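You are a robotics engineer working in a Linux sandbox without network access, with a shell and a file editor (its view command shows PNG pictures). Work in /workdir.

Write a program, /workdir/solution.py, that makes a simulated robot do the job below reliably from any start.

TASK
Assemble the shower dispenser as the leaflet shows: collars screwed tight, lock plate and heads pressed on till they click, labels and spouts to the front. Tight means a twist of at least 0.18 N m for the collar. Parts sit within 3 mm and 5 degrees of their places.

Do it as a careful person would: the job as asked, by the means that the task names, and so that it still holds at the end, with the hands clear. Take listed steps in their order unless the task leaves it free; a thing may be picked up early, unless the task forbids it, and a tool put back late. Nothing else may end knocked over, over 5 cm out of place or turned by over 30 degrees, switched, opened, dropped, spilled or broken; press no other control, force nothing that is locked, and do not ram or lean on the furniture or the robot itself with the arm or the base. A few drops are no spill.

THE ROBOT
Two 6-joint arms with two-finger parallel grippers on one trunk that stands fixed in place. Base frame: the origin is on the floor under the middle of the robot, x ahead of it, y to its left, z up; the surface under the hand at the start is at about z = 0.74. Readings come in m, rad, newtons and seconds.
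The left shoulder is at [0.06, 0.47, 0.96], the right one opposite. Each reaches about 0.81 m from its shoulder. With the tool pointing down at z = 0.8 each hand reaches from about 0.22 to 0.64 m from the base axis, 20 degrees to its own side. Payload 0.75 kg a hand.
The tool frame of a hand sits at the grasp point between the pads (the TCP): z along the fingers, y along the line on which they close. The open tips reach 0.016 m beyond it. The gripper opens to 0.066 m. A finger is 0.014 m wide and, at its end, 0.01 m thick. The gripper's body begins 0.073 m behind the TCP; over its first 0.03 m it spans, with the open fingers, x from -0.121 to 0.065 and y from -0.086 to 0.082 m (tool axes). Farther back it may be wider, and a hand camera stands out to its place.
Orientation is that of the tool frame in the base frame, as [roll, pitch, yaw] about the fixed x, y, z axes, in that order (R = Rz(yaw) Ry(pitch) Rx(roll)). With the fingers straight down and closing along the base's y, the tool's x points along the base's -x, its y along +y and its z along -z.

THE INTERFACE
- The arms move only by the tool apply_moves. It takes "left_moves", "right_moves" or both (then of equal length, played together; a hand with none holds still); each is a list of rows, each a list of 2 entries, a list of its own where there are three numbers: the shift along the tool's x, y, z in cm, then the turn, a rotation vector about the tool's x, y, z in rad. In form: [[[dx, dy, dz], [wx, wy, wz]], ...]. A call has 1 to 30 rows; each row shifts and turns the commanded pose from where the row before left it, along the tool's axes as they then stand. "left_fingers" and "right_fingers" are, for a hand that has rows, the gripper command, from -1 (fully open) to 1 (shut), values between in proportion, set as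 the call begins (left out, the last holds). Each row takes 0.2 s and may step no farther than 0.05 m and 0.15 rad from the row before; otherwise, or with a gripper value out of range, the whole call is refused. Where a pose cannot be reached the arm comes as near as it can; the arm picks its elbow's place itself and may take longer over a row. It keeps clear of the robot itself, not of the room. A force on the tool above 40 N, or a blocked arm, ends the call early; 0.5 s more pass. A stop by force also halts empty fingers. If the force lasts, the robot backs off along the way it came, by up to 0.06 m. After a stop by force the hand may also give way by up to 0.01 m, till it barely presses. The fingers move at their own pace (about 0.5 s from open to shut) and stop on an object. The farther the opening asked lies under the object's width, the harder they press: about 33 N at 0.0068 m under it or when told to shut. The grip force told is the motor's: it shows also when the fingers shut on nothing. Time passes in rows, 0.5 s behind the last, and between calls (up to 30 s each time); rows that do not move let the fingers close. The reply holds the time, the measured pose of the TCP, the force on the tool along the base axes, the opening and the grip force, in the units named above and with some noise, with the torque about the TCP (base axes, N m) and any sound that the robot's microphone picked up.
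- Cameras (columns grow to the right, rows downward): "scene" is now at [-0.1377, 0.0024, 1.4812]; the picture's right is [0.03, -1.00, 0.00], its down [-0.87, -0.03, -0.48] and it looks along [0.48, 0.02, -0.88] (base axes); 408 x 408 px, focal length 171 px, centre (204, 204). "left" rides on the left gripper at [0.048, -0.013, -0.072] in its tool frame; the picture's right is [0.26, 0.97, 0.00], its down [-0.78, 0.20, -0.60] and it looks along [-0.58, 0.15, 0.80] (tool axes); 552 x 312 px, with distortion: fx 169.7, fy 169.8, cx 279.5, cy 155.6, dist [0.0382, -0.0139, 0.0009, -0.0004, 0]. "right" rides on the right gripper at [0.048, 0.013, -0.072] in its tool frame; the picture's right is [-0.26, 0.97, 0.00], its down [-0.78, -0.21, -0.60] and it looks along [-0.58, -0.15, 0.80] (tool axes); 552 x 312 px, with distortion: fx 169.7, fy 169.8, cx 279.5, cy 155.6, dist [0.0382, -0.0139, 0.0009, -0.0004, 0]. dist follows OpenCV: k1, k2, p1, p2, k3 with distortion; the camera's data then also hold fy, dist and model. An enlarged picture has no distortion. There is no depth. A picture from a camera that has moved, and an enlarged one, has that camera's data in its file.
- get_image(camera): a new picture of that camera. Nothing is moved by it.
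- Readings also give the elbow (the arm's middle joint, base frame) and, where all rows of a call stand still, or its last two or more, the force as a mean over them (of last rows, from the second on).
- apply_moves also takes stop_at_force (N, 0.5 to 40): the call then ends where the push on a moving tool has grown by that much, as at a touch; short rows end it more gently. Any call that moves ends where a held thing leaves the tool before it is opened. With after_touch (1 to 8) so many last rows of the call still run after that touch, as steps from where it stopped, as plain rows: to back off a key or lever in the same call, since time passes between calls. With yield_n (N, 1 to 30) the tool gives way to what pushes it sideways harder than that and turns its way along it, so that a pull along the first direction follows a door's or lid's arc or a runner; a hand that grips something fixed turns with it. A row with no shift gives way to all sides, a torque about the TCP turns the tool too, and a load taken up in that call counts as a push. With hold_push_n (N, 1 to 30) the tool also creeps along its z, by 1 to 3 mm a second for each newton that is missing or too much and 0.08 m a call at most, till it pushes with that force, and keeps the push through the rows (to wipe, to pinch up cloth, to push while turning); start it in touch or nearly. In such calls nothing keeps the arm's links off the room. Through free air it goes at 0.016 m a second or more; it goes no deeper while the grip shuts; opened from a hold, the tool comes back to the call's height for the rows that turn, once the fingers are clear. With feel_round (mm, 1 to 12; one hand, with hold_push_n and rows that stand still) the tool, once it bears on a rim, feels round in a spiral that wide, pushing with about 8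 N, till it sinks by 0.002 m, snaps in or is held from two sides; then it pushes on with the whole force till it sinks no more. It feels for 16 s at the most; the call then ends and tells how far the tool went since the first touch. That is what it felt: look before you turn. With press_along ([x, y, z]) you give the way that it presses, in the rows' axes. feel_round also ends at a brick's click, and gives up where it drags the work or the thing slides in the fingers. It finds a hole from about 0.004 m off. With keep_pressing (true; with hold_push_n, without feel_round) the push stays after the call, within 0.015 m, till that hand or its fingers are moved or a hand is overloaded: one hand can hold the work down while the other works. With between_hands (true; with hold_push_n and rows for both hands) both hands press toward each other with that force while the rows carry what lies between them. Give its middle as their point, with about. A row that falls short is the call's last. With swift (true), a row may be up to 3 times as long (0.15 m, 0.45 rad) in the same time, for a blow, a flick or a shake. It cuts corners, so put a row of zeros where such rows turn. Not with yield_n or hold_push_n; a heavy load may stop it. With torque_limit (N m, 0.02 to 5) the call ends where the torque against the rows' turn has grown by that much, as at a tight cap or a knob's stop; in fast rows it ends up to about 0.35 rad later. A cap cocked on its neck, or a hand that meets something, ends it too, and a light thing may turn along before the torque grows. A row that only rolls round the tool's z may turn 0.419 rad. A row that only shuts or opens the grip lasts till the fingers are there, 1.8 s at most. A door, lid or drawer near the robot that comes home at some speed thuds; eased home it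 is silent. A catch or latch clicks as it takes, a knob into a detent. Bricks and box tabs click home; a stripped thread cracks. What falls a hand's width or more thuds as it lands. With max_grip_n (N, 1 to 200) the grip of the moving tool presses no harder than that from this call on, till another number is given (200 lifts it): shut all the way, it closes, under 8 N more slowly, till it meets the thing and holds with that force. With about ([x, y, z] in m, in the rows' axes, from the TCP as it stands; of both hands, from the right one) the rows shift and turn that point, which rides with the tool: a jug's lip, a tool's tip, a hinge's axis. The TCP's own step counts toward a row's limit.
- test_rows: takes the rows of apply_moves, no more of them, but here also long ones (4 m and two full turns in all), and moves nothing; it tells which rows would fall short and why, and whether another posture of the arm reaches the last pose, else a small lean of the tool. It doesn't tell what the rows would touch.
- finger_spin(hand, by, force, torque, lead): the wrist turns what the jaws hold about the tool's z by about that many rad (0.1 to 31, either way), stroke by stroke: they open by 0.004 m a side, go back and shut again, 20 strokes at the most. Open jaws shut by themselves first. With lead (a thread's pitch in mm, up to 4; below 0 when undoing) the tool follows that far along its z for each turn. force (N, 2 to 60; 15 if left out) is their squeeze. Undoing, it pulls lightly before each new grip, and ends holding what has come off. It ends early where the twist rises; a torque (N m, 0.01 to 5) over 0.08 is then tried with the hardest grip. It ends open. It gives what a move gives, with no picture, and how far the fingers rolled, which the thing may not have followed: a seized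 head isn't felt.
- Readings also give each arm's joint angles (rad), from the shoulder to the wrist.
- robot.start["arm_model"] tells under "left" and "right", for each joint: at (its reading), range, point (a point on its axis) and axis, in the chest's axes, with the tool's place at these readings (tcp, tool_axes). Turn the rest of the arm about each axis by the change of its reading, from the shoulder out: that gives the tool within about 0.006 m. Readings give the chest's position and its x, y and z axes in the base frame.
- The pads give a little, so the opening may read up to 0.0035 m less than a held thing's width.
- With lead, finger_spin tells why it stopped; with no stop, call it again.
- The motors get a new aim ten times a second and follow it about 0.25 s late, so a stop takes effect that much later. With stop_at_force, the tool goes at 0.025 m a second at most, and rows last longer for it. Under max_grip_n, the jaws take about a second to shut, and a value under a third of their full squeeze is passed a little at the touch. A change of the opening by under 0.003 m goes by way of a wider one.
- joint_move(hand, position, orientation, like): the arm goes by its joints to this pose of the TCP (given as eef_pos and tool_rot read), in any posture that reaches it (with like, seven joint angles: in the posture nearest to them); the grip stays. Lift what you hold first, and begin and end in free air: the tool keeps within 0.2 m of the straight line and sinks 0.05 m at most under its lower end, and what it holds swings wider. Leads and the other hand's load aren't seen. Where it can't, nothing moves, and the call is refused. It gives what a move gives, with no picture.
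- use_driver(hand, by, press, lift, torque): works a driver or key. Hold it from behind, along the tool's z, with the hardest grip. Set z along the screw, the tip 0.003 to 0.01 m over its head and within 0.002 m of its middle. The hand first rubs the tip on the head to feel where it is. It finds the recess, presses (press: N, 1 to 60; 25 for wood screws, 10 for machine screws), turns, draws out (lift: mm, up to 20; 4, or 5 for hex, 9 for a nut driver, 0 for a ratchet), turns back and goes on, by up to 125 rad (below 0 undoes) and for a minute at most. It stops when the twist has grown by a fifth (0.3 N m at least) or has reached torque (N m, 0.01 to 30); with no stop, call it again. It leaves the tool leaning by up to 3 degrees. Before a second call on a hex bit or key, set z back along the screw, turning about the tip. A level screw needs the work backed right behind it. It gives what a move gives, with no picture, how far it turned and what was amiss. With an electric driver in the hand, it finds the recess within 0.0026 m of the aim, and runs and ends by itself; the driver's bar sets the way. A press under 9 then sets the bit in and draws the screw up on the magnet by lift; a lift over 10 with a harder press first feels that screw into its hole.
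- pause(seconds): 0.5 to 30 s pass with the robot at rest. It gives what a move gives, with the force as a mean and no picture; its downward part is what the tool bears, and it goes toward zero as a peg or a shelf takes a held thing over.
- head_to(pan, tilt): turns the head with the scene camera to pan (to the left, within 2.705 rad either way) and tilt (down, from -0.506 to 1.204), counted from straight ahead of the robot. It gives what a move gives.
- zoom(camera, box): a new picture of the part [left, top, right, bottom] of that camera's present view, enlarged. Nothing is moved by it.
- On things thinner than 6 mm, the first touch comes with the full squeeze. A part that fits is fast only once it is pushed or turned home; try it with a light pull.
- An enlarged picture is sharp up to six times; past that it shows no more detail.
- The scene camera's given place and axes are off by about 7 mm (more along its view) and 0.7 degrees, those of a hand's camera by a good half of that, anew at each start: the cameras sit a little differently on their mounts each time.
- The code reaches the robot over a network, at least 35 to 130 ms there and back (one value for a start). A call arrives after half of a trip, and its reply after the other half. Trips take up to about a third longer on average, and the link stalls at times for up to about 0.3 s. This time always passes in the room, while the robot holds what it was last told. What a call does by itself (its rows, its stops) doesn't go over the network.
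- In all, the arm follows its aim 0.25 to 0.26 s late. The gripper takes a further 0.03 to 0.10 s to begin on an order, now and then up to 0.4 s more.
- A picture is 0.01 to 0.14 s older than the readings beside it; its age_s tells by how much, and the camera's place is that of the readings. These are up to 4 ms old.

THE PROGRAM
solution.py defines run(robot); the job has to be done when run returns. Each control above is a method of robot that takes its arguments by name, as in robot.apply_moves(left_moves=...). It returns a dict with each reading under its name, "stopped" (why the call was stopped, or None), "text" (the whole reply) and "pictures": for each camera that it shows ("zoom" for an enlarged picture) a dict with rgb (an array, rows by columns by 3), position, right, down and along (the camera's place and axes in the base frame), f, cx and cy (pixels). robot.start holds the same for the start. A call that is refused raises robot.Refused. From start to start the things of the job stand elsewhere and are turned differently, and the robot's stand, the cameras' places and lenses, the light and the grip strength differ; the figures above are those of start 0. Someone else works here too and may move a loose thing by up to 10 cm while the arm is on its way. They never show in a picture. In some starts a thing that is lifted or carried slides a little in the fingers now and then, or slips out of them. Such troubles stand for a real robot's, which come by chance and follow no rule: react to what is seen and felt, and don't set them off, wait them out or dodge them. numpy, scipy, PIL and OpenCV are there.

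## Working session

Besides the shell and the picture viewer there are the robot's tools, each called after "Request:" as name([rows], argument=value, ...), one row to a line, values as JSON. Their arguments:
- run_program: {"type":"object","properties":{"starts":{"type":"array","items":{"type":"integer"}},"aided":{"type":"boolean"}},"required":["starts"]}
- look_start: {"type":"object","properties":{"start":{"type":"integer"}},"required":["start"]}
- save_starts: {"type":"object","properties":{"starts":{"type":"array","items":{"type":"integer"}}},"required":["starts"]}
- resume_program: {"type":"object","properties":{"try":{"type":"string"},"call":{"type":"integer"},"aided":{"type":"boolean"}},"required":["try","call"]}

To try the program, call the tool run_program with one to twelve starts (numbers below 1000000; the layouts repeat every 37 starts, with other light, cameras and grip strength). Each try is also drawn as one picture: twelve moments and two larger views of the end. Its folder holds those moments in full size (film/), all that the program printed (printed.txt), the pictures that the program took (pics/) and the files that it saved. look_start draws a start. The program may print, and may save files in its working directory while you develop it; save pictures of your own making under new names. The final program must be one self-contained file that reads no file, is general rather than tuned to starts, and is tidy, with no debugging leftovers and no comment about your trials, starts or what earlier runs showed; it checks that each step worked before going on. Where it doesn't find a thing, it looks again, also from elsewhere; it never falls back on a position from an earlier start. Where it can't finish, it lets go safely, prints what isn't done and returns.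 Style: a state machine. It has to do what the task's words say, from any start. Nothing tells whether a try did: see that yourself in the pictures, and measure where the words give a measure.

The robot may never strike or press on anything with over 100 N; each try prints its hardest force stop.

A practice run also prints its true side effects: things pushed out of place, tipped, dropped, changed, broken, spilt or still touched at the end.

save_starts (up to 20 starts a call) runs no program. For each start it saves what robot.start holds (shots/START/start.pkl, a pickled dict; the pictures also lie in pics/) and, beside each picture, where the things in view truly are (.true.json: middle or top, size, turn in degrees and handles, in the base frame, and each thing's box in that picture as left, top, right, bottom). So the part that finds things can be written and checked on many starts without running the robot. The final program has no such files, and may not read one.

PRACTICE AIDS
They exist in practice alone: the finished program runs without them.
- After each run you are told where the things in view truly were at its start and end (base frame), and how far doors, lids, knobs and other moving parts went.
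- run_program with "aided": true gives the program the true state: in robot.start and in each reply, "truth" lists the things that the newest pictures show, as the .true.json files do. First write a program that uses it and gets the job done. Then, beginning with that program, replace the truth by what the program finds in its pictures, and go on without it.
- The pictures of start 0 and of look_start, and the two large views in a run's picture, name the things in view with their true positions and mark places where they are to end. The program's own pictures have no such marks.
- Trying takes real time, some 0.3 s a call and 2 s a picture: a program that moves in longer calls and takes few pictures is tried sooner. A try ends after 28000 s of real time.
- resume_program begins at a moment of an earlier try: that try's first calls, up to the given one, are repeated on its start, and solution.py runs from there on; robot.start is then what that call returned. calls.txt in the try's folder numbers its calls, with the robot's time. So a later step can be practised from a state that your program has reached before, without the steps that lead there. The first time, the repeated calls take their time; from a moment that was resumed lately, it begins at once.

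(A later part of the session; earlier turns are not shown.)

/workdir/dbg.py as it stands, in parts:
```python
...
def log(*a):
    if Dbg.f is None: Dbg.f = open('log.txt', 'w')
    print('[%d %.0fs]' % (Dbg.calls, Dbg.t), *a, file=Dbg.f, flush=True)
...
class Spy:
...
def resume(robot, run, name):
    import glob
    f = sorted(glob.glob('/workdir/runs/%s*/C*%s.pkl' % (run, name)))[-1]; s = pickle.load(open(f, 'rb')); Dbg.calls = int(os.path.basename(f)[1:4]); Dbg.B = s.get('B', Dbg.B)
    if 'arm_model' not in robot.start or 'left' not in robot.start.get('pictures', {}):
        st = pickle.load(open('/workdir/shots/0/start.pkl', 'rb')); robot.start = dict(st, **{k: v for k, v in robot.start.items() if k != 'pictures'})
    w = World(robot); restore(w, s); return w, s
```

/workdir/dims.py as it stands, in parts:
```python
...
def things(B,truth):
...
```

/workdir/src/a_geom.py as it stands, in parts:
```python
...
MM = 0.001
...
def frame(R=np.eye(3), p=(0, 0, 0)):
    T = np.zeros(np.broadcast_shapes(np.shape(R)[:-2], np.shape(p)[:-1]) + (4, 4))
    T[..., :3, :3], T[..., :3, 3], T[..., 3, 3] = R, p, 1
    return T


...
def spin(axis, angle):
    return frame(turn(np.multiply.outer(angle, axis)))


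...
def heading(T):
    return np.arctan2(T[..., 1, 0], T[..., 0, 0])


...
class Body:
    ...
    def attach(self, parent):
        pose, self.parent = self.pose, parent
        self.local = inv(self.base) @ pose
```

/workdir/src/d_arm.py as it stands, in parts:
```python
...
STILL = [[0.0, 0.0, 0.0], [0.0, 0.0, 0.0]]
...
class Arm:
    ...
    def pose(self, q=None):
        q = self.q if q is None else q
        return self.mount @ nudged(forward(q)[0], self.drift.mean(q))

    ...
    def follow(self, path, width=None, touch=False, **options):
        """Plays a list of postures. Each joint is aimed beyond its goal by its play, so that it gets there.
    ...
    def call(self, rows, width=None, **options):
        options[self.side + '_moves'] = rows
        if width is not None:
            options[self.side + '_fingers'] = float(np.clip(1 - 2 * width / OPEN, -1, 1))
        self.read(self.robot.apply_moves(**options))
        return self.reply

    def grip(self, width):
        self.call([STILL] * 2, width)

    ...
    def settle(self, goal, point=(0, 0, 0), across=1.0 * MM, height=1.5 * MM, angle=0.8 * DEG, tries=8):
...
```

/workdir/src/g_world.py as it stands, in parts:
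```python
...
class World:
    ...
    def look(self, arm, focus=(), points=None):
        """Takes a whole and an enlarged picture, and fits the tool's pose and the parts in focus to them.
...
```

```bash
cd /workdir && cat dbg.py exp.py mk.sh lg.sh sheet.py dev.py; ls runs
```

```text
# ================================================================ DEV HARNESS
import pickle, time, os, traceback
np.set_printoptions(precision=1, suppress=True, linewidth=200)
U = np.repeat([1e3, 1 / DEG], 3)
class Dbg: last = None; n = 0; calls = 0; truth = {}; B = None; f = None; looks = []; t = 0; cpu = time.process_time(); PICS = True
def log(*a):
    if Dbg.f is None: Dbg.f = open('log.txt', 'w')
    print('[%d %.0fs]' % (Dbg.calls, Dbg.t), *a, file=Dbg.f, flush=True)
def draw(view, bodies, blockers=None, scale=2, gamma=0.7, apart=3, im=None, color=(255, 0, 0)):
    if im is None: im = cv2.resize((255 * (view.rgb / 255.) ** gamma).astype(np.uint8), None, fx=scale, fy=scale, interpolation=cv2.INTER_CUBIC)
    if not bodies: return im
    t = Trace(view, bodies, bodies if blockers is None else blockers, apart)
    if t.count:
        t.project()
        for u, v in (t.uv + 0.5) * scale - 0.5: cv2.circle(im, (int(round(u * 16)), int(round(v * 16))), 12, color, -1, cv2.LINE_AA, 4)
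    return im
NAME = {'green': 'shampoo bottle', 'blue': 'conditioner bottle', 'orange': 'body wash bottle'}
TRUE = {'pump': 'pump', 'collar': 'collar', 'head': 'pump head', 'plate': 'lock plate'}
def versus(th):
    if Dbg.B is None: return ''
    c = [t for t in Dbg.truth if t['name'] == (NAME[th.colour] if th.kind is BOTTLE else TRUE[th.kind.name])]
    if not c: return ''
    tr = min(c, key=lambda t: length(th.centre + Dbg.B - t['centre']))
    return 'TRUE c%s yaw %s tilt %s err %s' % ((tr['centre'] - Dbg.B) * 1e3, wrap(tr['yaw'] + 90, 360), tr['tilt'], (th.centre + Dbg.B - tr['centre']) * 1e3)
def show(th): return '%s cr %.2f c%s yaw %.1f lean %.1f %s' % (th.name, th.credit, th.centre * 1e3, heading(th.pose) / DEG, lean(th.pose) / DEG, versus(th))
class Spy:
    def __init__(self, robot):
        self.robot, self.start, self.Refused = robot, robot.start, robot.Refused; self.note(robot.start)
    def note(self, r):
        Dbg.t = r.get('time', Dbg.t)
        if r.get('truth'):
            Dbg.truth = r['truth']
            for t in r['truth']:
                if t['name'] == 'dispenser bracket':
                    B = vec(*t['centre'][:2], .75)
                    if Dbg.B is None: Dbg.B = B
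                    elif Dbg.last != (t['centre'], t['yaw']): log('BRACKET', (B - Dbg.B) * 1e3, t['yaw'] + 90)
                    Dbg.last = t['centre'], t['yaw']
    def __getattr__(self, name):
        def call(**k):
            r = getattr(self.robot, name)(**k); Dbg.calls += 1; self.note(r)
            if name not in ('get_image', 'zoom'):
                h = k.get('hand') or ('left' if 'left_moves' in k else 'right')
                extra = [l for l in r['text'].split('\n') if not l.startswith(('left_', 'right_', 'time', 'chest', 'head pan', 'Done', 'truth', 'left joints', 'right joints'))]
                log('   ', name, h[0], len(k.get(h + '_moves', ())), {a: b for a, b in k.items() if 'moves' not in a and a != 'hand'} or '', 'F', np.array(r[h + '_ft_force']), 'w %.1f g %.0f' % (r[h + '_width'] * 1e3, r[h + '_grip_force']), r['stopped'] or '', ' | '.join(extra)[:600])
            return r
        return call
def snapshot(w): return dict(things=[(t.name, t.found, t.sure, t.seated, t.local.copy(), None if t.parent is None else [a.tool for a in w.arms].index(t.parent), t.credit, t.doubt, t.faces.copy()) for t in w.things], shelf=w.shelf.local, bracket=(w.bracket.local, w.bracket.doubt), leaflet=w.leaflet.local, scene=w.scene_camera.local, mats=dict(w.mats),
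    arms=[dict(q=a.q, told=a.told, mount=a.mount, cam=a.camera.local, width=a.width, tool=a.tool.local, drift=dict(a.drift.__dict__), slack=a.slack, calibrated=a.calibrated) for a in w.arms])
def restore(w, s, live=True):
    for t, (_, t.found, t.sure, t.seated, t.local, p, t.credit, t.doubt, t.faces) in zip(w.things, s['things']): t.parent = None if p is None else w.arms[p].tool
    w.shelf.local, w.leaflet.local, w.scene_camera.local, w.mats = s['shelf'], s['leaflet'], s['scene'], s['mats']
    if 'bracket' in s: w.bracket.local, w.bracket.doubt = s['bracket']
    for a, d in zip(w.arms, s['arms']):
        a.mount, a.camera.local, a.slack, a.calibrated = d['mount'], d['cam'], d['slack'], d['calibrated']; a.drift.__dict__.update(d['drift'])
        a.locate(a.told if live else d['told'])
        if not live:
            a.width = d['width']; a.tool.local = d['tool']
            for f, k in zip(a.fingers, (-1, 1)): f.local = shift(y=k * a.width / 2)
_view = View.__init__
def view_init(self, picture, camera): _view(self, picture, camera); self.picture = picture
View.__init__ = view_init
_look = World.look
def look(self, arm, focus=(), points=None, **k):
    before = snapshot(self); guess = arm.pose(); taken = []
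    _pic = self.picture
    def picture(*a, **k): taken.append(_pic(*a, **k)); return taken[-1]
    self.picture = picture
    try: views = _look(self, arm, focus, points, **k)
    finally: del self.picture
    Dbg.n += 1; bl = self.bodies() + arm.fingers
    log('LOOK', Dbg.n, arm.side, 'FAILED' if views is None else '', 'tool', arm.pose()[:3, 3] * 1e3, 'moved', offset(guess, arm.pose()) * U, 'board %.2f %d' % support(taken[:1], [self.board, self.bracket], bl), 'br', (offset(np.eye(4), self.bracket.local) * U)[[0, 1, 5]])
    for t in focus: log('      ', show(t), 'inhand %s' % (np.r_[t.local[:3, 3] * 1e3, t.local[:3, 2] / DEG],) if t.parent else '')
    if Dbg.PICS:
        ims = [draw(v, list(focus), bl, 1.5, apart=7, color=(0, 255, 0), im=draw(v, [b for b in bl if b not in focus and b is not self.leaflet], bl, 1.5, apart=7)) for v in taken]
        cv2.imwrite('L%03d.jpg' % Dbg.n, np.hstack([i[:460] for i in ims])[..., ::-1])
    pickle.dump(dict(before=before, after=snapshot(self), side=arm.side, focus=[self.things.index(t) for t in focus], points=points, pics=[v.picture for v in taken], truth=Dbg.truth, B=Dbg.B, call=Dbg.calls, k=k), open('L%03d.pkl' % Dbg.n, 'wb'))
    return views
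World.look = look
_survey = World.survey
def survey(self, *a, **k):
    r = _survey(self, *a, **k); log('SURVEY')
    for t in self.things:
        if not t.seated: log('      ', t.found, t.sure, show(t), t.faces if t.kind is BOTTLE else '')
    return r
World.survey = survey
_settle = Arm.settle
def settle(self, goal, point=(0, 0, 0), *a, **k):
    m0 = np.r_[self.miss(goal, point)] * U; r = _settle(self, goal, point, *a, **k); log('  settle', r, m0, '->', np.r_[self.miss(goal, point)] * U); return r
Arm.settle = settle
_glide = Arm.glide
def glide(self, goal, *a, **k):
    m0 = np.r_[self.miss(goal)] * U; r = _glide(self, goal, *a, **k); log('  glide', r, m0, '->', np.r_[self.miss(goal)] * U); return r
Arm.glide = glide
def checkpoint(w, name, **more): pickle.dump(dict(snapshot(w), B=Dbg.B, **more), open('C%03d_%s.pkl' % (Dbg.calls, name), 'wb')); log('CHECKPOINT', name)
def showmove(m):
    T = m.taking(); P = m.seat.pose @ m.turn @ m.grasp
    log('MOVE cost %.2f' % m.cost, m.arm.side, m.thing.name, 'final' if m.seat.final else 'STAGE', 'from', T[:3, 3] * 1e3, 'z', T[:3, 2], 'x', T[:3, 0], 'to', P[:3, 3] * 1e3, 'z', P[:3, 2], 'x', P[:3, 0], 'w', m.width * 1e3)
def resume(robot, run, name):
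    import glob
    f = sorted(glob.glob('/workdir/runs/%s*/C*%s.pkl' % (run, name)))[-1]; s = pickle.load(open(f, 'rb')); Dbg.calls = int(os.path.basename(f)[1:4]); Dbg.B = s.get('B', Dbg.B)
    if 'arm_model' not in robot.start or 'left' not in robot.start.get('pictures', {}):
        st = pickle.load(open('/workdir/shots/0/start.pkl', 'rb')); robot.start = dict(st, **{k: v for k, v in robot.start.items() if k != 'pictures'})
    w = World(robot); restore(w, s); return w, s
def run(robot):
    robot = Spy(robot)
    try:
        w, s = resume(robot, '019', 'snug'); a = w.arms[1]; c = [t for t in w.things if t.parent][0]; b = w.things[2]
        def roll(step, n, stop=9):
            for i in range(n):
                q = a.q[5]; a.call([[[0, 0, step * 0.05], [0, 0, step]]] + [STILL] * 4); mz = np.array(a.reply['right_moment']) @ a.told[:3, 2]
                if i % 4 == 0 or abs(mz) > 0.09: log('roll %.3f q6 %.3f moved %.3f mz %.3f' % (step, a.q[5], a.q[5] - q, mz), a.pose()[:3, 3] * 1e3)
                if abs(mz) > stop or abs(a.q[5]) > 2.7: return abs(mz) > stop
        for k in range(4):
            c.attach(None); a.grip(44 * MM); a.slack[:] = 0
            T = lambda: frame(p=c.pose[:3, 3] + 19 * MM * Z) @ spin(Z, heading(a.pose())) @ frame(np.diag([1., -1, -1]))
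            q = a.q.copy(); q[5] = -2.6; a.follow([q]); w.look(a, [c, b]); a.settle(T()); a.call([STILL] * 4, 0.0); c.attach(a.tool)
            checkpoint(w, 'stroke')
            done = roll(0.1, 60, 0.13); w.look(a, [c, b])
            if done: break
        checkpoint(w, 'snug')
        roll(0.02, 30, 0.9); w.look(a, [c, b])
    except Exception:
        log(traceback.format_exc()); print(traceback.format_exc())
#!/bin/bash
# mk.sh exp.py -> solution.py with the dev harness
cd /workdir; (for f in src/[a-y]_*.py; do cat $f; echo; echo; done; cat dbg.py; [ -n "$1" ] && cat $1) > solution.py; python -c "import ast;ast.parse(open('solution.py').read())"
#!/bin/bash
# lg.sh run [from] [to]: condensed log
f=$(ls -d /workdir/runs/$1*|head -1)/log.txt
grep -v "apply_moves . [0-9]* \({'[a-z]*_fingers': -\?[0-9.]*}\)\? F \[[^]]*\] w [0-9.]* g [0-9]* *$" $f | awk -v a=${2:-0} -v b=${3:-99999} '{ if (match($0,/^\[[0-9]+/)) n=substr($0,2,RLENGTH-1)+0; if (n>=a && n<=b) print }' | sed 's/  */ /g; s/\[ /[/g' | cut -c1-${W:-260}
import sys,cv2,numpy as np,glob
run=glob.glob(f'/workdir/runs/{sys.argv[1]}*')[0]
ims=[cv2.imread(f'{run}/L{int(n):03d}.jpg') for n in sys.argv[2:]]
w=max(i.shape[1] for i in ims)
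cv2.imwrite('/workdir/v/a.png',np.vstack([np.pad(i,((0,0),(0,w-i.shape[1]),(0,0))) for i in ims]))
import glob,pickle,time,sys,os
for f in sorted(glob.glob('/workdir/src/[a-y]_*.py')): exec(compile(open(f).read(),f,'exec'))
np.set_printoptions(precision=2,suppress=True,linewidth=180)
U=np.repeat([1e3,1/DEG],3)
def draw(view,bodies,blockers=None,scale=2,gamma=0.7,apart=3,im=None,color=(255,0,0)):
    if im is None: im=cv2.resize((255*(view.rgb/255.)**gamma).astype(np.uint8),None,fx=scale,fy=scale,interpolation=cv2.INTER_CUBIC)
    if not bodies: return im
    t=Trace(view,bodies,bodies if blockers is None else blockers,apart)
    if t.count:
        t.project()
        for u,v in (t.uv+0.5)*scale-0.5: cv2.circle(im,(int(round(u*16)),int(round(v*16))),14,color,-1,cv2.LINE_AA,4)
    return im
def grid(ims,cols,name='v/a.png'):
    from PIL import Image
    h=max(i.shape[0] for i in ims);w=max(i.shape[1] for i in ims)
    M=np.zeros((h*(-(-len(ims)//cols)),w*cols,3),np.uint8)
    for k,i in enumerate(ims): M[k//cols*h:k//cols*h+i.shape[0],k%cols*w:k%cols*w+i.shape[1]]=i
    Image.fromarray(M).save(name)
SURVEY=[f'runs/012_start{s}' for s in(37,38,39,40)]+[f'runs/013_start{s}' for s in(43,45,46,48,52,54,55,58,61,64,65,70)]
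def schur(views,bodies,blockers,priors,variants,reach=.4,scale_b=.15):
    """variants: list of dict old_shape->new_shape (1e-3 step). returns A,b on params"""
    n=6*len(priors); m=len(variants); A=np.zeros((n+m,n+m)); b=np.zeros(n+m)
    if n:
        A[:n,:n]=block_diag(*[np.linalg.inv(c) for _,c in priors.values()])
        b[:n]=A[:n,:n]@np.concatenate([offset(body.local,p) for body,(p,_) in priors.items()])
    for tr in trace_all(views,bodies,blockers):
        tr.project(); scale=length(tr.pull)*MM; window=np.clip(reach*(scale+1.5),1.3,9)
        off,clear=tr.view.find_edges(tr.uv,tr.normal,window); w=clear/(1+(2*off/window)**2)**2
        w/=.4**2+np.bincount(tr.edge,w)[tr.edge]*(.2**2+(scale_b*scale)**2)
        cols=[]
        for var in variants:
            old=[x.shape for x in bodies]
            if not any(s in var for s in old): cols.append(np.zeros(tr.count)); continue
            for x in bodies: x.shape=var.get(x.shape,x.shape)
            cols.append(np.sum((tr.points()[0]-tr.P)*tr.pull,1)/1e-2)
            for x,s in zip(bodies,old): x.shape=s
        J=np.hstack([tr.jacobian(x) for x in priors]+[np.array(cols).T]); A+=J.T@(J*w[:,None]); b+=J.T@(w*off)
    if not n: return A,b
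    K=np.linalg.solve(A[:n,:n],A[:n,n:]).T
    return A[n:,n:]-K@A[:n,n:],b[n:]-K@b[:n]
class Replay:
    """serves saved pictures; zooms are cut from the best saved picture"""
    def __init__(self,start,pics): self.start=start; self.pics=pics
    def get_image(self,camera): return {'pictures':{camera:self.pics[0]}}
    def zoom(self,camera,box):
        w=View(self.pics[0],Body()); W,H=w.size.astype(int); k=W/(box[2]-box[0])
        p=dict(self.pics[0]); p.pop('dist',None); p.pop('fy',None); p['f']=w.f[0]*k; p['cx']=(p['cx']-box[0])*k; p['cy']=(p['cy']-box[1])*k
        z=View(p,Body()); v,u=np.mgrid[:H,:W]; rays=z.rays(np.c_[u.ravel(),v.ravel()]); out=np.zeros((H*W,3),np.uint8)
        for q in sorted(self.pics,key=lambda q:q['f']):
            s=View(q,Body()); uv=s.pixels(rays); ok=s.holds(uv,0); out[ok]=sample(s.rgb,uv)[ok]
        p['rgb']=out.reshape(H,W,3); return {'pictures':{'zoom':p}}
NAME={'green':'shampoo bottle','blue':'conditioner bottle','orange':'body wash bottle'}
TRUE={'pump':'pump','collar':'collar','head':'pump head','plate':'lock plate','leaflet':'leaflet'}
def against(th,truth,B):
    c=[t for t in truth if t['name']==(NAME[th.colour] if th.kind is BOTTLE else TRUE[th.kind.name])]
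    if not c: return None
    tr=min(c,key=lambda t:length(th.centre+B-t['centre']))
    return (th.centre+B-tr['centre'])*1e3,round(lean(th.pose)/DEG),tr['tilt'],round(wrap(heading(th.pose)-(tr['yaw']+90)*DEG,th.kind.period or 1e-3)/DEG),tr
def load(run,n):
    d=pickle.load(open(glob.glob(f'/workdir/runs/{run}*')[0]+f'/L{n:03d}.pkl','rb')); return d
002_start1
004_start0
005_start0
006_start0
006_start20
007_start0
008_start0
009_start1
009_start4
010_start1
011_start1
012_start37
012_start38
012_start39
012_start40
013_start43
013_start45
013_start46
013_start48
013_start52
013_start54
013_start55
013_start58
013_start61
013_start64
013_start65
013_start70
014_start1
015_start1
016_start1
017_start1
018_start1
019_start1
020_start1
```

```bash
cd /workdir && ./lg.sh 020 | grep -v apply_moves | tail -30; tail -5 runs/020_start1/calls.txt | cut -c1-250; cat runs/020_start1/printed.txt | tail -5; ls runs/020_start1
```

```text
[713 854s] roll 0.100 q6 -2.499 moved 0.098 mz -0.028 [0.9 -67.4 126.3]
[716 858s] roll 0.100 q6 -2.198 moved 0.105 mz -0.092 [-0.6 -67.7 126.5]
[717 860s] roll 0.100 q6 -2.101 moved 0.097 mz -0.041 [-0.9 -67.7 126.6]
[721 866s] roll 0.100 q6 -1.699 moved 0.098 mz 0.013 [-1.9 -67.1 127. ]
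[722 868s] roll 0.100 q6 -1.606 moved 0.092 mz -0.138 [-1.8 -67.3 127.2]
[724 868s] LOOK 2 right tool [-1.9 -67.3 127.1] moved [-0.1 -0. -0.1 0.1 -0.1 -0.1] board 0.69 487 br [1.4 -2.4 -0.2]
[724 868s] collar cr 0.59 c[-1.5 -67.3 116.5] yaw 43.8 lean 1.5 TRUE c[-2. -68. 116.] yaw 44.0 tilt 1 err [0.5 0.7 0.5] inhand [0.3 -0.2 18.6 -0.8 0.2 -57.3]
[724 868s] orange bottle cr 0.63 c[0.1 -67.3 63.2] yaw 0.2 lean 1.7 TRUE c[0. -68. 62.] yaw 0.0 tilt 1 err [0.1 0.7 1.2] 
[724 868s] CHECKPOINT snug
[725 870s] roll 0.020 q6 -1.574 moved 0.032 mz -0.022 [-2. -67.5 127.2]
[729 876s] roll 0.020 q6 -1.500 moved 0.017 mz 0.005 [-2.1 -67.6 127.7]
[733 883s] roll 0.020 q6 -1.426 moved 0.010 mz -0.103 [-1.7 -67.7 128.3]
[735 886s] roll 0.020 q6 -1.387 moved 0.011 mz -0.113 [-1.9 -68. 128.7]
[737 889s] roll 0.020 q6 -1.343 moved 0.015 mz -0.097 [-1.8 -68. 128.8]
[738 890s] roll 0.020 q6 -1.319 moved 0.024 mz -0.127 [-1.9 -68. 128.9]
[739 892s] roll 0.020 q6 -1.309 moved 0.010 mz -0.127 [-1.8 -68.1 129. ]
[741 895s] roll 0.020 q6 -1.262 moved 0.012 mz -0.115 [-1.9 -68.2 128.8]
[742 897s] roll 0.020 q6 -1.242 moved 0.019 mz -0.090 [-1.8 -68.6 129.6]
[743 898s] roll 0.020 q6 -1.220 moved 0.022 mz -0.104 [-1.8 -68.5 129.6]
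[744 900s] roll 0.020 q6 -1.208 moved 0.012 mz -0.114 [-1.9 -68.6 129.8]
[745 901s] roll 0.020 q6 -1.180 moved 0.028 mz -0.114 [-1.8 -68.7 130. ]
[747 905s] roll 0.020 q6 -1.147 moved 0.014 mz -0.111 [-1.8 -68.5 130.1]
[749 908s] roll 0.020 q6 -1.104 moved 0.019 mz -0.128 [-1.9 -68.6 130.1]
[750 909s] roll 0.020 q6 -1.079 moved 0.025 mz -0.118 [-1.8 -68.6 129.9]
[752 912s] roll 0.020 q6 -1.043 moved 0.020 mz -0.139 [-1.9 -68.7 130.1]
[753 914s] roll 0.020 q6 -1.023 moved 0.020 mz -0.118 [-1.9 -68.7 130.1]
[754 916s] roll 0.020 q6 -1.007 moved 0.016 mz -0.097 [-1.9 -68.7 130.1]
[756 916s] LOOK 3 right tool [-1.6 -68.2 130.3] moved [0.3 0.4 0.2 -0. -0. -0. ] board 0.76 301 br [1.3 -2.6 -0.2]
[756 916s] collar cr 0.57 c[-1.4 -68.5 120. ] yaw 9.4 lean 1.6 TRUE c[-2. -69. 119.] yaw 10.0 tilt 2 err [0.6 0.5 1. ] inhand [0.3 -0.2 18.3 -0.6 0.9 -57.3]
[756 916s] orange bottle cr 0.40 c[-0.1 -68.4 65.6] yaw -0.6 lean 1.5 TRUE c[-1. -68. 65.] yaw 0.0 tilt 2 err [0.9 -0.4 0.6] 
752 912.4 s apply_moves
753 913.9 s apply_moves
754 915.5 s apply_moves
755 915.5 s get_image
756 915.7 s zoom
C712_stroke.pkl
C724_snug.pkl
L001.jpg
L001.pkl
L002.jpg
L002.pkl
L003.jpg
L003.pkl
calls.txt
film
film.png
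log.txt
pics
printed.txt
solution.py
```

```bash
cd /workdir && cat > exp.py <<'EOF'
def run(robot):
    robot = Spy(robot)
    try:
        w, s = resume(robot, '020', 'snug'); a = w.arms[1]; c = [t for t in w.things if t.parent][0]; b = w.things[2]
        w.look(a, [c, b])
        a.call([[[0, 0, 0.3], [0, 0, 0]]] * 3 + [STILL] * 4)
        w.look(a, [c, b])
        for i in range(70):
            q = a.q[5]; a.call([[[0, 0, 0.003], [0, 0, 0.05]]] + [STILL] * 4); mz = np.array(a.reply['right_moment']) @ a.told[:3, 2]
            log('q6 %.3f moved %.3f mz %.3f' % (a.q[5], a.q[5] - q, mz), a.pose()[:3, 3] * 1e3, np.array(a.reply['right_ft_force']))
            if i % 10 == 9: w.look(a, [c, b])
            if abs(mz) > 1.2: break
        w.look(a, [c, b])
    except Exception:
        log(traceback.format_exc()); print(traceback.format_exc())
EOF
./mk.sh exp.py
```

```text
(no output)
```

Request:
resume_program(try="020_start1", call=756, aided=true)

```text
start 1: the program ran to its end; ended at 1033 s after 91 calls; force stops 0; side effects: shower collar is still touched; picture: runs/021_start1/film.png
truly, at the start (base frame, m): shampoo bottle middle [0.329, 0.112, 0.803], turned 126.0 degrees; pump middle [0.515, 0.24, 0.816], turned -90.0 degrees; conditioner bottle middle [0.44, 0.076, 0.803], turned 80.0 degrees; pump middle [0.515, 0.18, 0.816], turned -90.0 degrees; body wash bottle middle [0.267, 0.232, 0.803], turned 12.0 degrees; pump middle [0.515, 0.12, 0.816], turned -90.0 degrees; collar middle [0.34, -0.255, 0.758], turned -90.0 degrees; pump head middle [0.491, -0.275, 0.772], turned -90.0 degrees; collar middle [0.327, -0.317, 0.758], turned 38.0 degrees; pump head middle [0.491, -0.335, 0.772], turned -90.0 degrees; collar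 middle [0.34, -0.375, 0.758], turned -90.0 degrees; pump head middle [0.491, -0.395, 0.772], turned -90.0 degrees; lock plate middle [0.51, -0.09, 0.766], turned -90.0 degrees; dispenser bracket middle [0.345, -0.06, 0.806], turned -90.0 degrees; dispenser parts board middle [0.415, -0.06, 0.792], turned -90.0 degrees
truly, at the end (base frame, m): shampoo bottle middle [0.345, 0.0, 0.811], turned -90.0 degrees; conditioner bottle middle [0.346, -0.064, 0.811], turned -91.0 degrees; pump middle [0.345, -0.064, 0.836], turned -46.0 degrees; body wash bottle middle [0.345, -0.127, 0.811], turned -91.0 degrees; pump middle [0.345, -0.127, 0.836], turned -84.0 degrees; collar middle [0.345, -0.127, 0.863], turned 82.0 degrees; collar middle [0.327, -0.317, 0.758], turned 38.0 degrees; collar middle [0.34, -0.375, 0.758], turned -90.0 degrees; pump head middle [0.491, -0.395, 0.772], turned -90.0 degrees; lock plate middle [0.51, -0.09, 0.766], turned -90.0 degrees; dispenser bracket middle [0.345, -0.063, 0.806], turned -90.0 degrees; dispenser parts board middle [0.415, -0.06, 0.792], turned -90.0 degrees; leaflet middle [0.764, -0.004, 0.873], turned -106.0 degrees; yellow cloth middle [0.419, 0.465, 0.746]
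```

```bash
cd /workdir && ./lg.sh 021 | cut -c1-200
```

```text
[726 916s] LOOK 1 right tool [-1.4 -69.1 130.4] moved [0.4 -0.1 -0.1 0.1 0. 0.1] board 0.72 298 br [1.5 -2.8 -0.1]
[726 916s] collar cr 0.55 c[-1.1 -69.6 119.5] yaw 9.0 lean 1.2 TRUE c[-2. -70. 119.] yaw 9.0 tilt 2 err [0.9 0.4 0.5] inhand [0.5 -0.2 18.9 0.3 0.8 -57.3]
[726 916s] orange bottle cr 0.39 c[0. -66.9 64.8] yaw -0.5 lean 1.8 TRUE c[-1. -69. 65.] yaw 0.0 tilt 2 err [1. 2.1 -0.2] 
[729 918s] LOOK 2 right tool [-0.9 -68.6 127.4] moved [0.2 -0.1 0.2 -0. 0. -0.1] board 0.77 291 br [1.5 -2.8 -0.1]
[729 918s] collar cr 0.57 c[-0.6 -69.1 116.6] yaw 8.8 lean 1.7 TRUE c[-1. -69. 116.] yaw 9.0 tilt 2 err [0.4 -0.1 0.6] inhand [0.5 -0.2 18.9 0.3 1.1 -57.3]
[729 918s] orange bottle cr 0.42 c[0.1 -68.3 62.8] yaw -0.1 lean 0.5 TRUE c[0. -68. 62.] yaw 0.0 tilt 2 err [0.1 -0.3 0.8] 
[730 920s] q6 -0.943 moved 0.050 mz 0.048 [-1. -68.5 127.2] [-0.6 1.1 6. ]
[731 922s] q6 -0.889 moved 0.054 mz 0.036 [-0.9 -68.1 127. ] [3.1 4.4 7.1]
[732 924s] q6 -0.848 moved 0.041 mz -0.111 [-1.1 -68.2 127. ] [-2.4 -2.7 2.3]
[733 925s] q6 -0.793 moved 0.055 mz -0.014 [-1.1 -67.9 126.7] [2.5 3. 6.2]
[734 927s] q6 -0.751 moved 0.042 mz -0.113 [-1.2 -67.9 126.7] [-1.4 -1.7 3.2]
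[735 928s] q6 -0.697 moved 0.054 mz -0.079 [-1.1 -67.9 126.7] [-4.9 -5.3 4.1]
[736 930s] q6 -0.651 moved 0.047 mz -0.122 [-1.3 -67.7 126.8] [-2.6 -2. 3.9]
[737 931s] q6 -0.603 moved 0.047 mz -0.092 [-1.3 -67.8 126.8] [-2.2 -1.6 3.6]
[738 933s] q6 -0.553 moved 0.050 mz -0.104 [-1.3 -67.8 126.7] [-3. -1.2 3.7]
[739 934s] q6 -0.497 moved 0.056 mz -0.103 [-1.1 -67.9 126.7] [-1.5 -2.8 3.9]
[741 934s] LOOK 3 right tool [-1. -67.5 127. ] moved [0.1 0.4 0.3 -0. 0. -0.1] board 0.64 429 br [1.7 -3. -0.3]
[741 934s] collar cr 0.59 c[-1. -68.1 116. ] yaw -19.8 lean 1.6 TRUE c[-2. -69. 115.] yaw -19.0 tilt 2 err [1. 0.9 1. ] inhand [0.5 -0.2 18.9 0.3 1.1 -57.3]
[741 934s] orange bottle cr 0.53 c[0.1 -68. 62.5] yaw -0.2 lean 1.0 TRUE c[-1. -68. 62.] yaw -1.0 tilt 2 err [1.1 -0. 0.5] 
[742 937s] q6 -0.451 moved 0.046 mz -0.099 [-1.1 -67.7 127. ] [-2.7 -1.5 2.2]
[743 938s] q6 -0.403 moved 0.048 mz -0.078 [-1.1 -67.7 126.9] [-2.6 -2. 2. ]
[744 940s] q6 -0.355 moved 0.048 mz -0.140 [-1.1 -67.6 126.8] [-2.9 -3.1 2.2]
[745 941s] q6 -0.306 moved 0.049 mz -0.040 [-1.1 -67.6 126.8] [0. -0.5 3.1]
[746 943s] q6 -0.251 moved 0.055 mz -0.091 [-1.1 -67.6 126.7] [-0.2 -0.4 2.5]
[747 944s] q6 -0.208 moved 0.043 mz -0.127 [-1.1 -67.7 126.7] [-1.6 -2.9 2. ]
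[748 946s] q6 -0.153 moved 0.055 mz -0.118 [-0.9 -67.7 126.9] [-2.5 -3.4 2.7]
[749 948s] q6 -0.106 moved 0.047 mz -0.090 [-1. -67.7 126.8] [0.2 -0.5 2.8]
[750 949s] q6 -0.051 moved 0.056 mz -0.060 [-1. -67.7 126.8] [0.6 -0.5 3.1]
[751 951s] q6 -0.004 moved 0.046 mz -0.072 [-1. -67.8 126.7] [0.6 0.1 2.5]
[753 951s] LOOK 4 right tool [-1.3 -67.6 126.4] moved [-0.3 0.2 -0.3 0. -0.1 -0. ] board 0.69 472 br [1.5 -2.9 -0.4]
[753 951s] collar cr 0.60 c[-1.5 -68. 115.4] yaw -48.2 lean 1.6 TRUE c[-2. -69. 115.] yaw -47.0 tilt 1 err [0.5 1. 0.4] inhand [0.4 -0.2 19.1 0.8 1. -57.3]
[753 951s] orange bottle cr 0.56 c[-0.3 -67.5 62.5] yaw 0.1 lean 1.5 TRUE c[-1. -68. 62.] yaw 0.0 tilt 1 err [0.7 0.5 0.5] 
[754 953s] q6 0.043 moved 0.047 mz -0.071 [-1.2 -67.6 126.4] [0.6 -0.2 2.6]
[755 954s] BRACKET [1. -4. 0.] 0.0
[755 954s] q6 0.097 moved 0.054 mz -0.060 [-1.1 -67.7 126.4] [-2.6 -4.3 1.8]
[756 956s] q6 0.141 moved 0.044 mz -0.092 [-1.1 -67.7 126.4] [-0.4 0.2 2.4]
[757 958s] q6 0.193 moved 0.052 mz -0.091 [-1.1 -67.8 126.2] [0.8 0.6 3.1]
[758 959s] q6 0.244 moved 0.051 mz -0.092 [-1.1 -67.8 126.1] [2.4 2.2 3.6]
[759 961s] q6 0.295 moved 0.052 mz -0.117 [-1. -67.8 126.1] [-2.8 -3.2 2. ]
[760 962s] q6 0.347 moved 0.052 mz -0.070 [-1.1 -67.8 126. ] [0.1 -1.9 3.3]
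[761 964s] q6 0.400 moved 0.053 mz -0.099 [-1. -67.8 126. ] [0.5 -1.4 2.5]
[762 966s] q6 0.448 moved 0.048 mz -0.080 [-0.9 -67.8 125.9] [-0.3 -2.6 2.8]
[763 967s] q6 0.497 moved 0.049 mz -0.078 [-1. -67.8 125.9] [0.3 -0.9 2.8]
[765 967s] LOOK 5 right tool [-1.5 -67.2 125.6] moved [-0.5 0.6 -0.3 -0. -0.3 -0. ] board 0.67 393 br [1. -2.9 -0.3]
[765 967s] collar cr 0.58 c[-1.8 -67.6 114.5] yaw -77.1 lean 1.7 TRUE c[-2. -68. 114.] yaw -76.0 tilt 1 err [0.2 0.4 0.5] inhand [0.3 -0.3 19.1 1.2 0.7 -57.3]
[765 967s] orange bottle cr 0.43 c[-0.5 -67. 63. ] yaw -0.0 lean 2.1 TRUE c[-1. -68. 61.] yaw 0.0 tilt 1 err [0.5 1. 2. ] 
[766 969s] q6 0.548 moved 0.051 mz -0.077 [-1.2 -67.2 125.6] [-0.3 -1.1 2.8]
[767 971s] BRACKET [0. -4. 0.] 0.0
[767 971s] q6 0.600 moved 0.052 mz -0.087 [-1.2 -67.1 125.5] [0.2 -1.1 2.4]
[768 973s] q6 0.644 moved 0.044 mz -0.078 [-1.2 -67.2 125.5] [0.2 -0.4 2.3]
[769 974s] q6 0.695 moved 0.052 mz -0.048 [-1.1 -67.2 125.5] [-1.2 -1.4 2.6]
[770 976s] q6 0.746 moved 0.050 mz -0.134 [-1.1 -67.1 125.4] [-0.6 -1.8 1.9]
[771 977s] q6 0.796 moved 0.050 mz -0.066 [-1. -67.2 125.4] [0.2 -1.1 1.8]
[772 979s] q6 0.858 moved 0.062 mz 0.041 [-0.7 -67.2 125.3] [5.5 5.5 5.2]
[773 980s] q6 0.898 moved 0.040 mz -0.134 [-1.2 -67.2 125.4] [-0.5 -0.9 2.1]
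[774 982s] q6 0.955 moved 0.057 mz 0.015 [-1.6 -67.4 125.4] [-1. -2.2 2.8]
[775 984s] q6 1.006 moved 0.052 mz -0.007 [-1.6 -67.2 125.4] [-0.8 -2.3 4.1]
[777 984s] LOOK 6 right tool [-1.3 -67. 125.6] moved [0.2 0.2 0.2 0. 0. -0. ] board 0.76 337 br [1.2 -3. -0.3]
[777 984s] collar cr 0.56 c[-1.8 -67.1 114.5] yaw -106.1 lean 2.1 TRUE c[-3. -68. 114.] yaw -104.0 tilt 2 err [1.2 0.9 0.5] inhand [0.2 -0.2 19. 2. 0.5 -57.3]
[777 984s] orange bottle cr 0.53 c[-0.6 -67.1 62.7] yaw -0.5 lean 1.5 TRUE c[-1. -68. 62.] yaw 0.0 tilt 1 err [0.4 0.9 0.7] 
[778 986s] q6 1.059 moved 0.054 mz 0.011 [-1.5 -66.9 125.4] [3.3 2. 4.3]
[779 988s] q6 1.106 moved 0.047 mz 0.030 [-1.4 -66.9 125.4] [1.8 1.1 4.4]
[780 989s] q6 1.147 moved 0.041 mz -0.034 [-1.2 -66.8 125.3] [2.1 2.2 4.5]
[781 991s] q6 1.203 moved 0.056 mz 0.036 [-1.2 -66.7 125.3] [1.2 0.7 3.3]
[782 992s] q6 1.248 moved 0.045 mz -0.136 [-1.1 -66.7 125.3] [-3.3 -4.5 1.5]
[783 994s] q6 1.302 moved 0.054 mz 0.001 [-1. -66.5 125.2] [2.3 1.9 6. ]
[784 995s] q6 1.356 moved 0.054 mz 0.023 [-1.1 -66.6 125.2] [2.4 0.7 3.9]
[785 997s] q6 1.397 moved 0.040 mz -0.074 [-1.3 -66.6 125.3] [-3.5 -5.5 0.8]
[786 998s] q6 1.452 moved 0.055 mz -0.015 [-0.4 -67. 124.8] [6.6 5. 4.5]
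[787 1000s] q6 1.501 moved 0.049 mz -0.124 [-0.5 -67.1 124.9] [-3.6 -5.3 0.2]
[789 1000s] LOOK 7 right tool [-0.4 -66.8 125.3] moved [0.1 0.3 0.4 0. -0. -0.1] board 0.70 309 br [1. -3. -0.]
[789 1000s] collar cr 0.55 c[-0.8 -66.6 114.2] yaw -134.6 lean 1.1 TRUE c[-2. -67. 114.] yaw -132.0 tilt 1 err [1.2 0.4 0.2] inhand [0.2 -0.1 19.1 1.2 -0.1 -57.3]
[789 1000s] orange bottle cr 0.32 c[0. -66.6 62.8] yaw -0.7 lean 1.2 TRUE c[-1. -67. 61.] yaw -1.0 tilt 1 err [1. 0.4 1.8] 
[790 1002s] q6 1.556 moved 0.055 mz -0.003 [-0.2 -67. 124.9] [-0.5 -3.5 2.1]
[791 1004s] q6 1.600 moved 0.044 mz -0.045 [-0.5 -67.1 125. ] [-4.6 -6.9 -0.1]
[792 1005s] q6 1.651 moved 0.051 mz -0.027 [0.3 -67.1 124.6] [7.4 5.7 6.4]
[793 1007s] q6 1.699 moved 0.049 mz -0.074 [0.1 -67.2 124.9] [-3.1 -5.1 1.2]
[794 1008s] BRACKET [0. -3. 0.] 0.0
[794 1008s] q6 1.749 moved 0.050 mz -0.048 [0.3 -66.9 124.7] [7.2 6.2 5.9]
[795 1010s] q6 1.796 moved 0.046 mz -0.094 [0.1 -67.2 124.8] [-5.3 -7.1 0.1]
[796 1012s] q6 1.850 moved 0.054 mz -0.045 [0.3 -67. 124.6] [3.9 1.5 4.6]
[797 1013s] q6 1.894 moved 0.044 mz -0.128 [0.2 -67.2 124.6] [0.5 -1. 2.9]
[798 1015s] q6 1.949 moved 0.055 mz 0.008 [0.1 -67.1 124.5] [-1.3 -4.2 2.2]
[799 1016s] q6 2.001 moved 0.053 mz -0.036 [0.3 -67. 124.4] [4.6 3.7 5.7]
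[801 1016s] LOOK 8 right tool [0.5 -66.7 124.6] moved [0.2 0.3 0.1 0. -0. -0.1] board 0.67 187 br [0.8 -3.2 -0.2]
[801 1016s] collar cr 0.50 c[0.2 -66. 113.9] yaw -163.2 lean 3.3 TRUE c[-1. -67. 113.] yaw -160.0 tilt 0 err [1.2 1. 0.9] inhand [0.2 -0. 18.7 3.7 0.6 -57.2]
[801 1016s] orange bottle cr 0.39 c[0.3 -66.7 61.9] yaw -0.4 lean 0.3 TRUE c[0. -67. 61.] yaw 0.0 tilt 0 err [0.3 0.3 0.9] 
[802 1019s] q6 2.053 moved 0.052 mz 0.020 [0.1 -66.7 124.7] [-1. -2.6 3. ]
[803 1020s] q6 2.096 moved 0.043 mz -0.057 [0.1 -66.7 124.7] [4.8 3.3 5.7]
[804 1022s] q6 2.152 moved 0.056 mz 0.002 [0.2 -66.7 124.6] [4.6 4. 6. ]
[805 1023s] q6 2.205 moved 0.052 mz -0.000 [0.1 -66.9 124.7] [-1.8 -4.1 0.6]
[806 1025s] q6 2.248 moved 0.044 mz -0.066 [0.1 -66.9 124.6] [3.8 3.8 3.6]
[807 1026s] q6 2.298 moved 0.050 mz -0.090 [0.1 -67. 124.6] [-0.5 -2.9 1.6]
[808 1028s] q6 2.343 moved 0.045 mz -0.026 [0.1 -67. 124.6] [1.9 0.5 2.7]
[809 1030s] q6 2.395 moved 0.052 mz -0.025 [0.1 -67. 124.6] [0.9 0.3 3.3]
[810 1031s] q6 2.443 moved 0.047 mz -0.056 [0.2 -67. 124.5] [1. 1.2 4.3]
[811 1033s] q6 2.496 moved 0.053 mz -0.036 [0.2 -67.1 124.4] [1.1 0.8 3.2]
[813 1033s] LOOK 9 right tool [0.5 -66.9 124.1] moved [0.3 0.2 -0.3 0. -0.1 0. ] board 0.76 243 br [0.6 -3.2 -0.1]
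[813 1033s] collar cr 0.58 c[0.6 -66.3 113.3] yaw 168.5 lean 0.3 TRUE c[0. -67. 113.] yaw 172.0 tilt 0 err [0.6 0.7 0.3] inhand [0.3 -0.1 18.8 0.9 0.5 -57.3]
[813 1033s] orange bottle cr 0.47 c[0.4 -66.5 62.3] yaw -1.1 lean 0.1 TRUE c[0. -67. 61.] yaw -1.0 tilt 0 err [0.4 0.5 1.3] 
[815 1033s] LOOK 10 right tool [0.5 -66.8 124.1] moved [0. 0. 0. -0. 0. -0.] board 0.77 244 br [0.6 -3.2 -0.1]
[815 1033s] collar cr 0.57 c[0.6 -66.3 113.3] yaw 168.5 lean 0.3 TRUE c[0. -67. 113.] yaw 172.0 tilt 0 err [0.6 0.7 0.3] inhand [0.3 -0.1 18.8 0.9 0.4 -57.3]
[815 1033s] orange bottle cr 0.47 c[0.4 -66.5 62.2] yaw -1.0 lean 0.2 TRUE c[0. -67. 61.] yaw -1.0 tilt 0 err [0.4 0.5 1.2] 
```

```bash
cd /workdir && cat > exp.py <<'EOF'
def run(robot):
    robot = Spy(robot)
    try:
        w, s = resume(robot, '020', 'snug'); a = w.arms[1]; c = [t for t in w.things if t.parent][0]; b = w.things[2]
        Dbg.calls = 0
        w.look(a, [c, b]); w.look(a, [c, b])
        def roll(step, n, stop=9):
            for i in range(n):
                q = a.q[5]; a.call([[[0, 0, step * 0.05], [0, 0, step]]] + [STILL] * 4); mz = np.array(a.reply['right_moment']) @ a.told[:3, 2]
                if i % 4 == 0 or abs(mz) > 0.14: log('roll %.3f q6 %.3f moved %.3f mz %.3f' % (step, a.q[5], a.q[5] - q, mz), a.pose()[:3, 3] * 1e3)
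                if abs(mz) > stop or abs(a.q[5]) > 2.7: return abs(mz) > stop
        for k in range(3):
            c.attach(None); a.grip(44 * MM); a.slack[:] = 0
            T = lambda: frame(p=c.pose[:3, 3] + 19 * MM * Z) @ spin(Z, heading(a.pose())) @ frame(np.diag([1., -1, -1]))
            q = a.q.copy(); q[5] = -2.6; a.follow([q]); w.look(a, [c, b]); a.settle(T()); a.call([STILL] * 4, 0.0); c.attach(a.tool)
            a.call([[[0, 0, 0.3], [0, 0, 0]]] + [STILL] * 2)
            checkpoint(w, 'stroke')
            done = roll(0.1, 60, 0.2); w.look(a, [c, b])
            if done: break
        checkpoint(w, 'snug')
        roll(0.025, 50, 1.5); w.look(a, [c, b])
    except Exception:
        log(traceback.format_exc()); print(traceback.format_exc())
EOF
./mk.sh exp.py; tail -2 runs/021_start1/calls.txt
```

```text
846 1033.3 s get_image
847 1033.4 s zoom
```

Request:
resume_program(try="021_start1", call=847, aided=true)

```text
start 1: the program ran to its end; ended at 1172 s after 92 calls; force stops 0; side effects: shower collar is still touched; picture: runs/022_start1/film.png
truly, at the start (base frame, m): shampoo bottle middle [0.329, 0.112, 0.803], turned 126.0 degrees; pump middle [0.515, 0.24, 0.816], turned -90.0 degrees; conditioner bottle middle [0.44, 0.076, 0.803], turned 80.0 degrees; pump middle [0.515, 0.18, 0.816], turned -90.0 degrees; body wash bottle middle [0.267, 0.232, 0.803], turned 12.0 degrees; pump middle [0.515, 0.12, 0.816], turned -90.0 degrees; collar middle [0.34, -0.255, 0.758], turned -90.0 degrees; pump head middle [0.491, -0.275, 0.772], turned -90.0 degrees; collar middle [0.327, -0.317, 0.758], turned 38.0 degrees; pump head middle [0.491, -0.335, 0.772], turned -90.0 degrees; collar middle [0.34, -0.375, 0.758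], turned -90.0 degrees; pump head middle [0.491, -0.395, 0.772], turned -90.0 degrees; lock plate middle [0.51, -0.09, 0.766], turned -90.0 degrees; dispenser bracket middle [0.345, -0.06, 0.806], turned -90.0 degrees; dispenser parts board middle [0.415, -0.06, 0.792], turned -90.0 degrees
truly, at the end (base frame, m): shampoo bottle middle [0.342, -0.002, 0.811], turned -95.0 degrees; conditioner bottle middle [0.337, -0.066, 0.811], turned -94.0 degrees; pump middle [0.337, -0.066, 0.836], turned -49.0 degrees; body wash bottle middle [0.329, -0.129, 0.812], turned -95.0 degrees; pump middle [0.327, -0.128, 0.837], turned -94.0 degrees; collar middle [0.326, -0.129, 0.863], turned -72.0 degrees; collar middle [0.326, -0.317, 0.758], turned 38.0 degrees; pump head middle [0.49, -0.335, 0.772], turned -90.0 degrees; collar middle [0.339, -0.375, 0.758], turned -90.0 degrees; pump head middle [0.49, -0.395, 0.772], turned -90.0 degrees; lock plate middle [0.509, -0.09, 0.766], turned -90.0 degrees; dispenser bracket middle [0.337, -0.065, 0.806], turned -95.0 degrees; dispenser parts board middle [0.414, -0.06, 0.792], turned -90.0 degrees; leaflet middle [0.764, -0.004, 0.873], turned -106.0 degrees; yellow cloth middle [0.419, 0.465, 0.746]
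```

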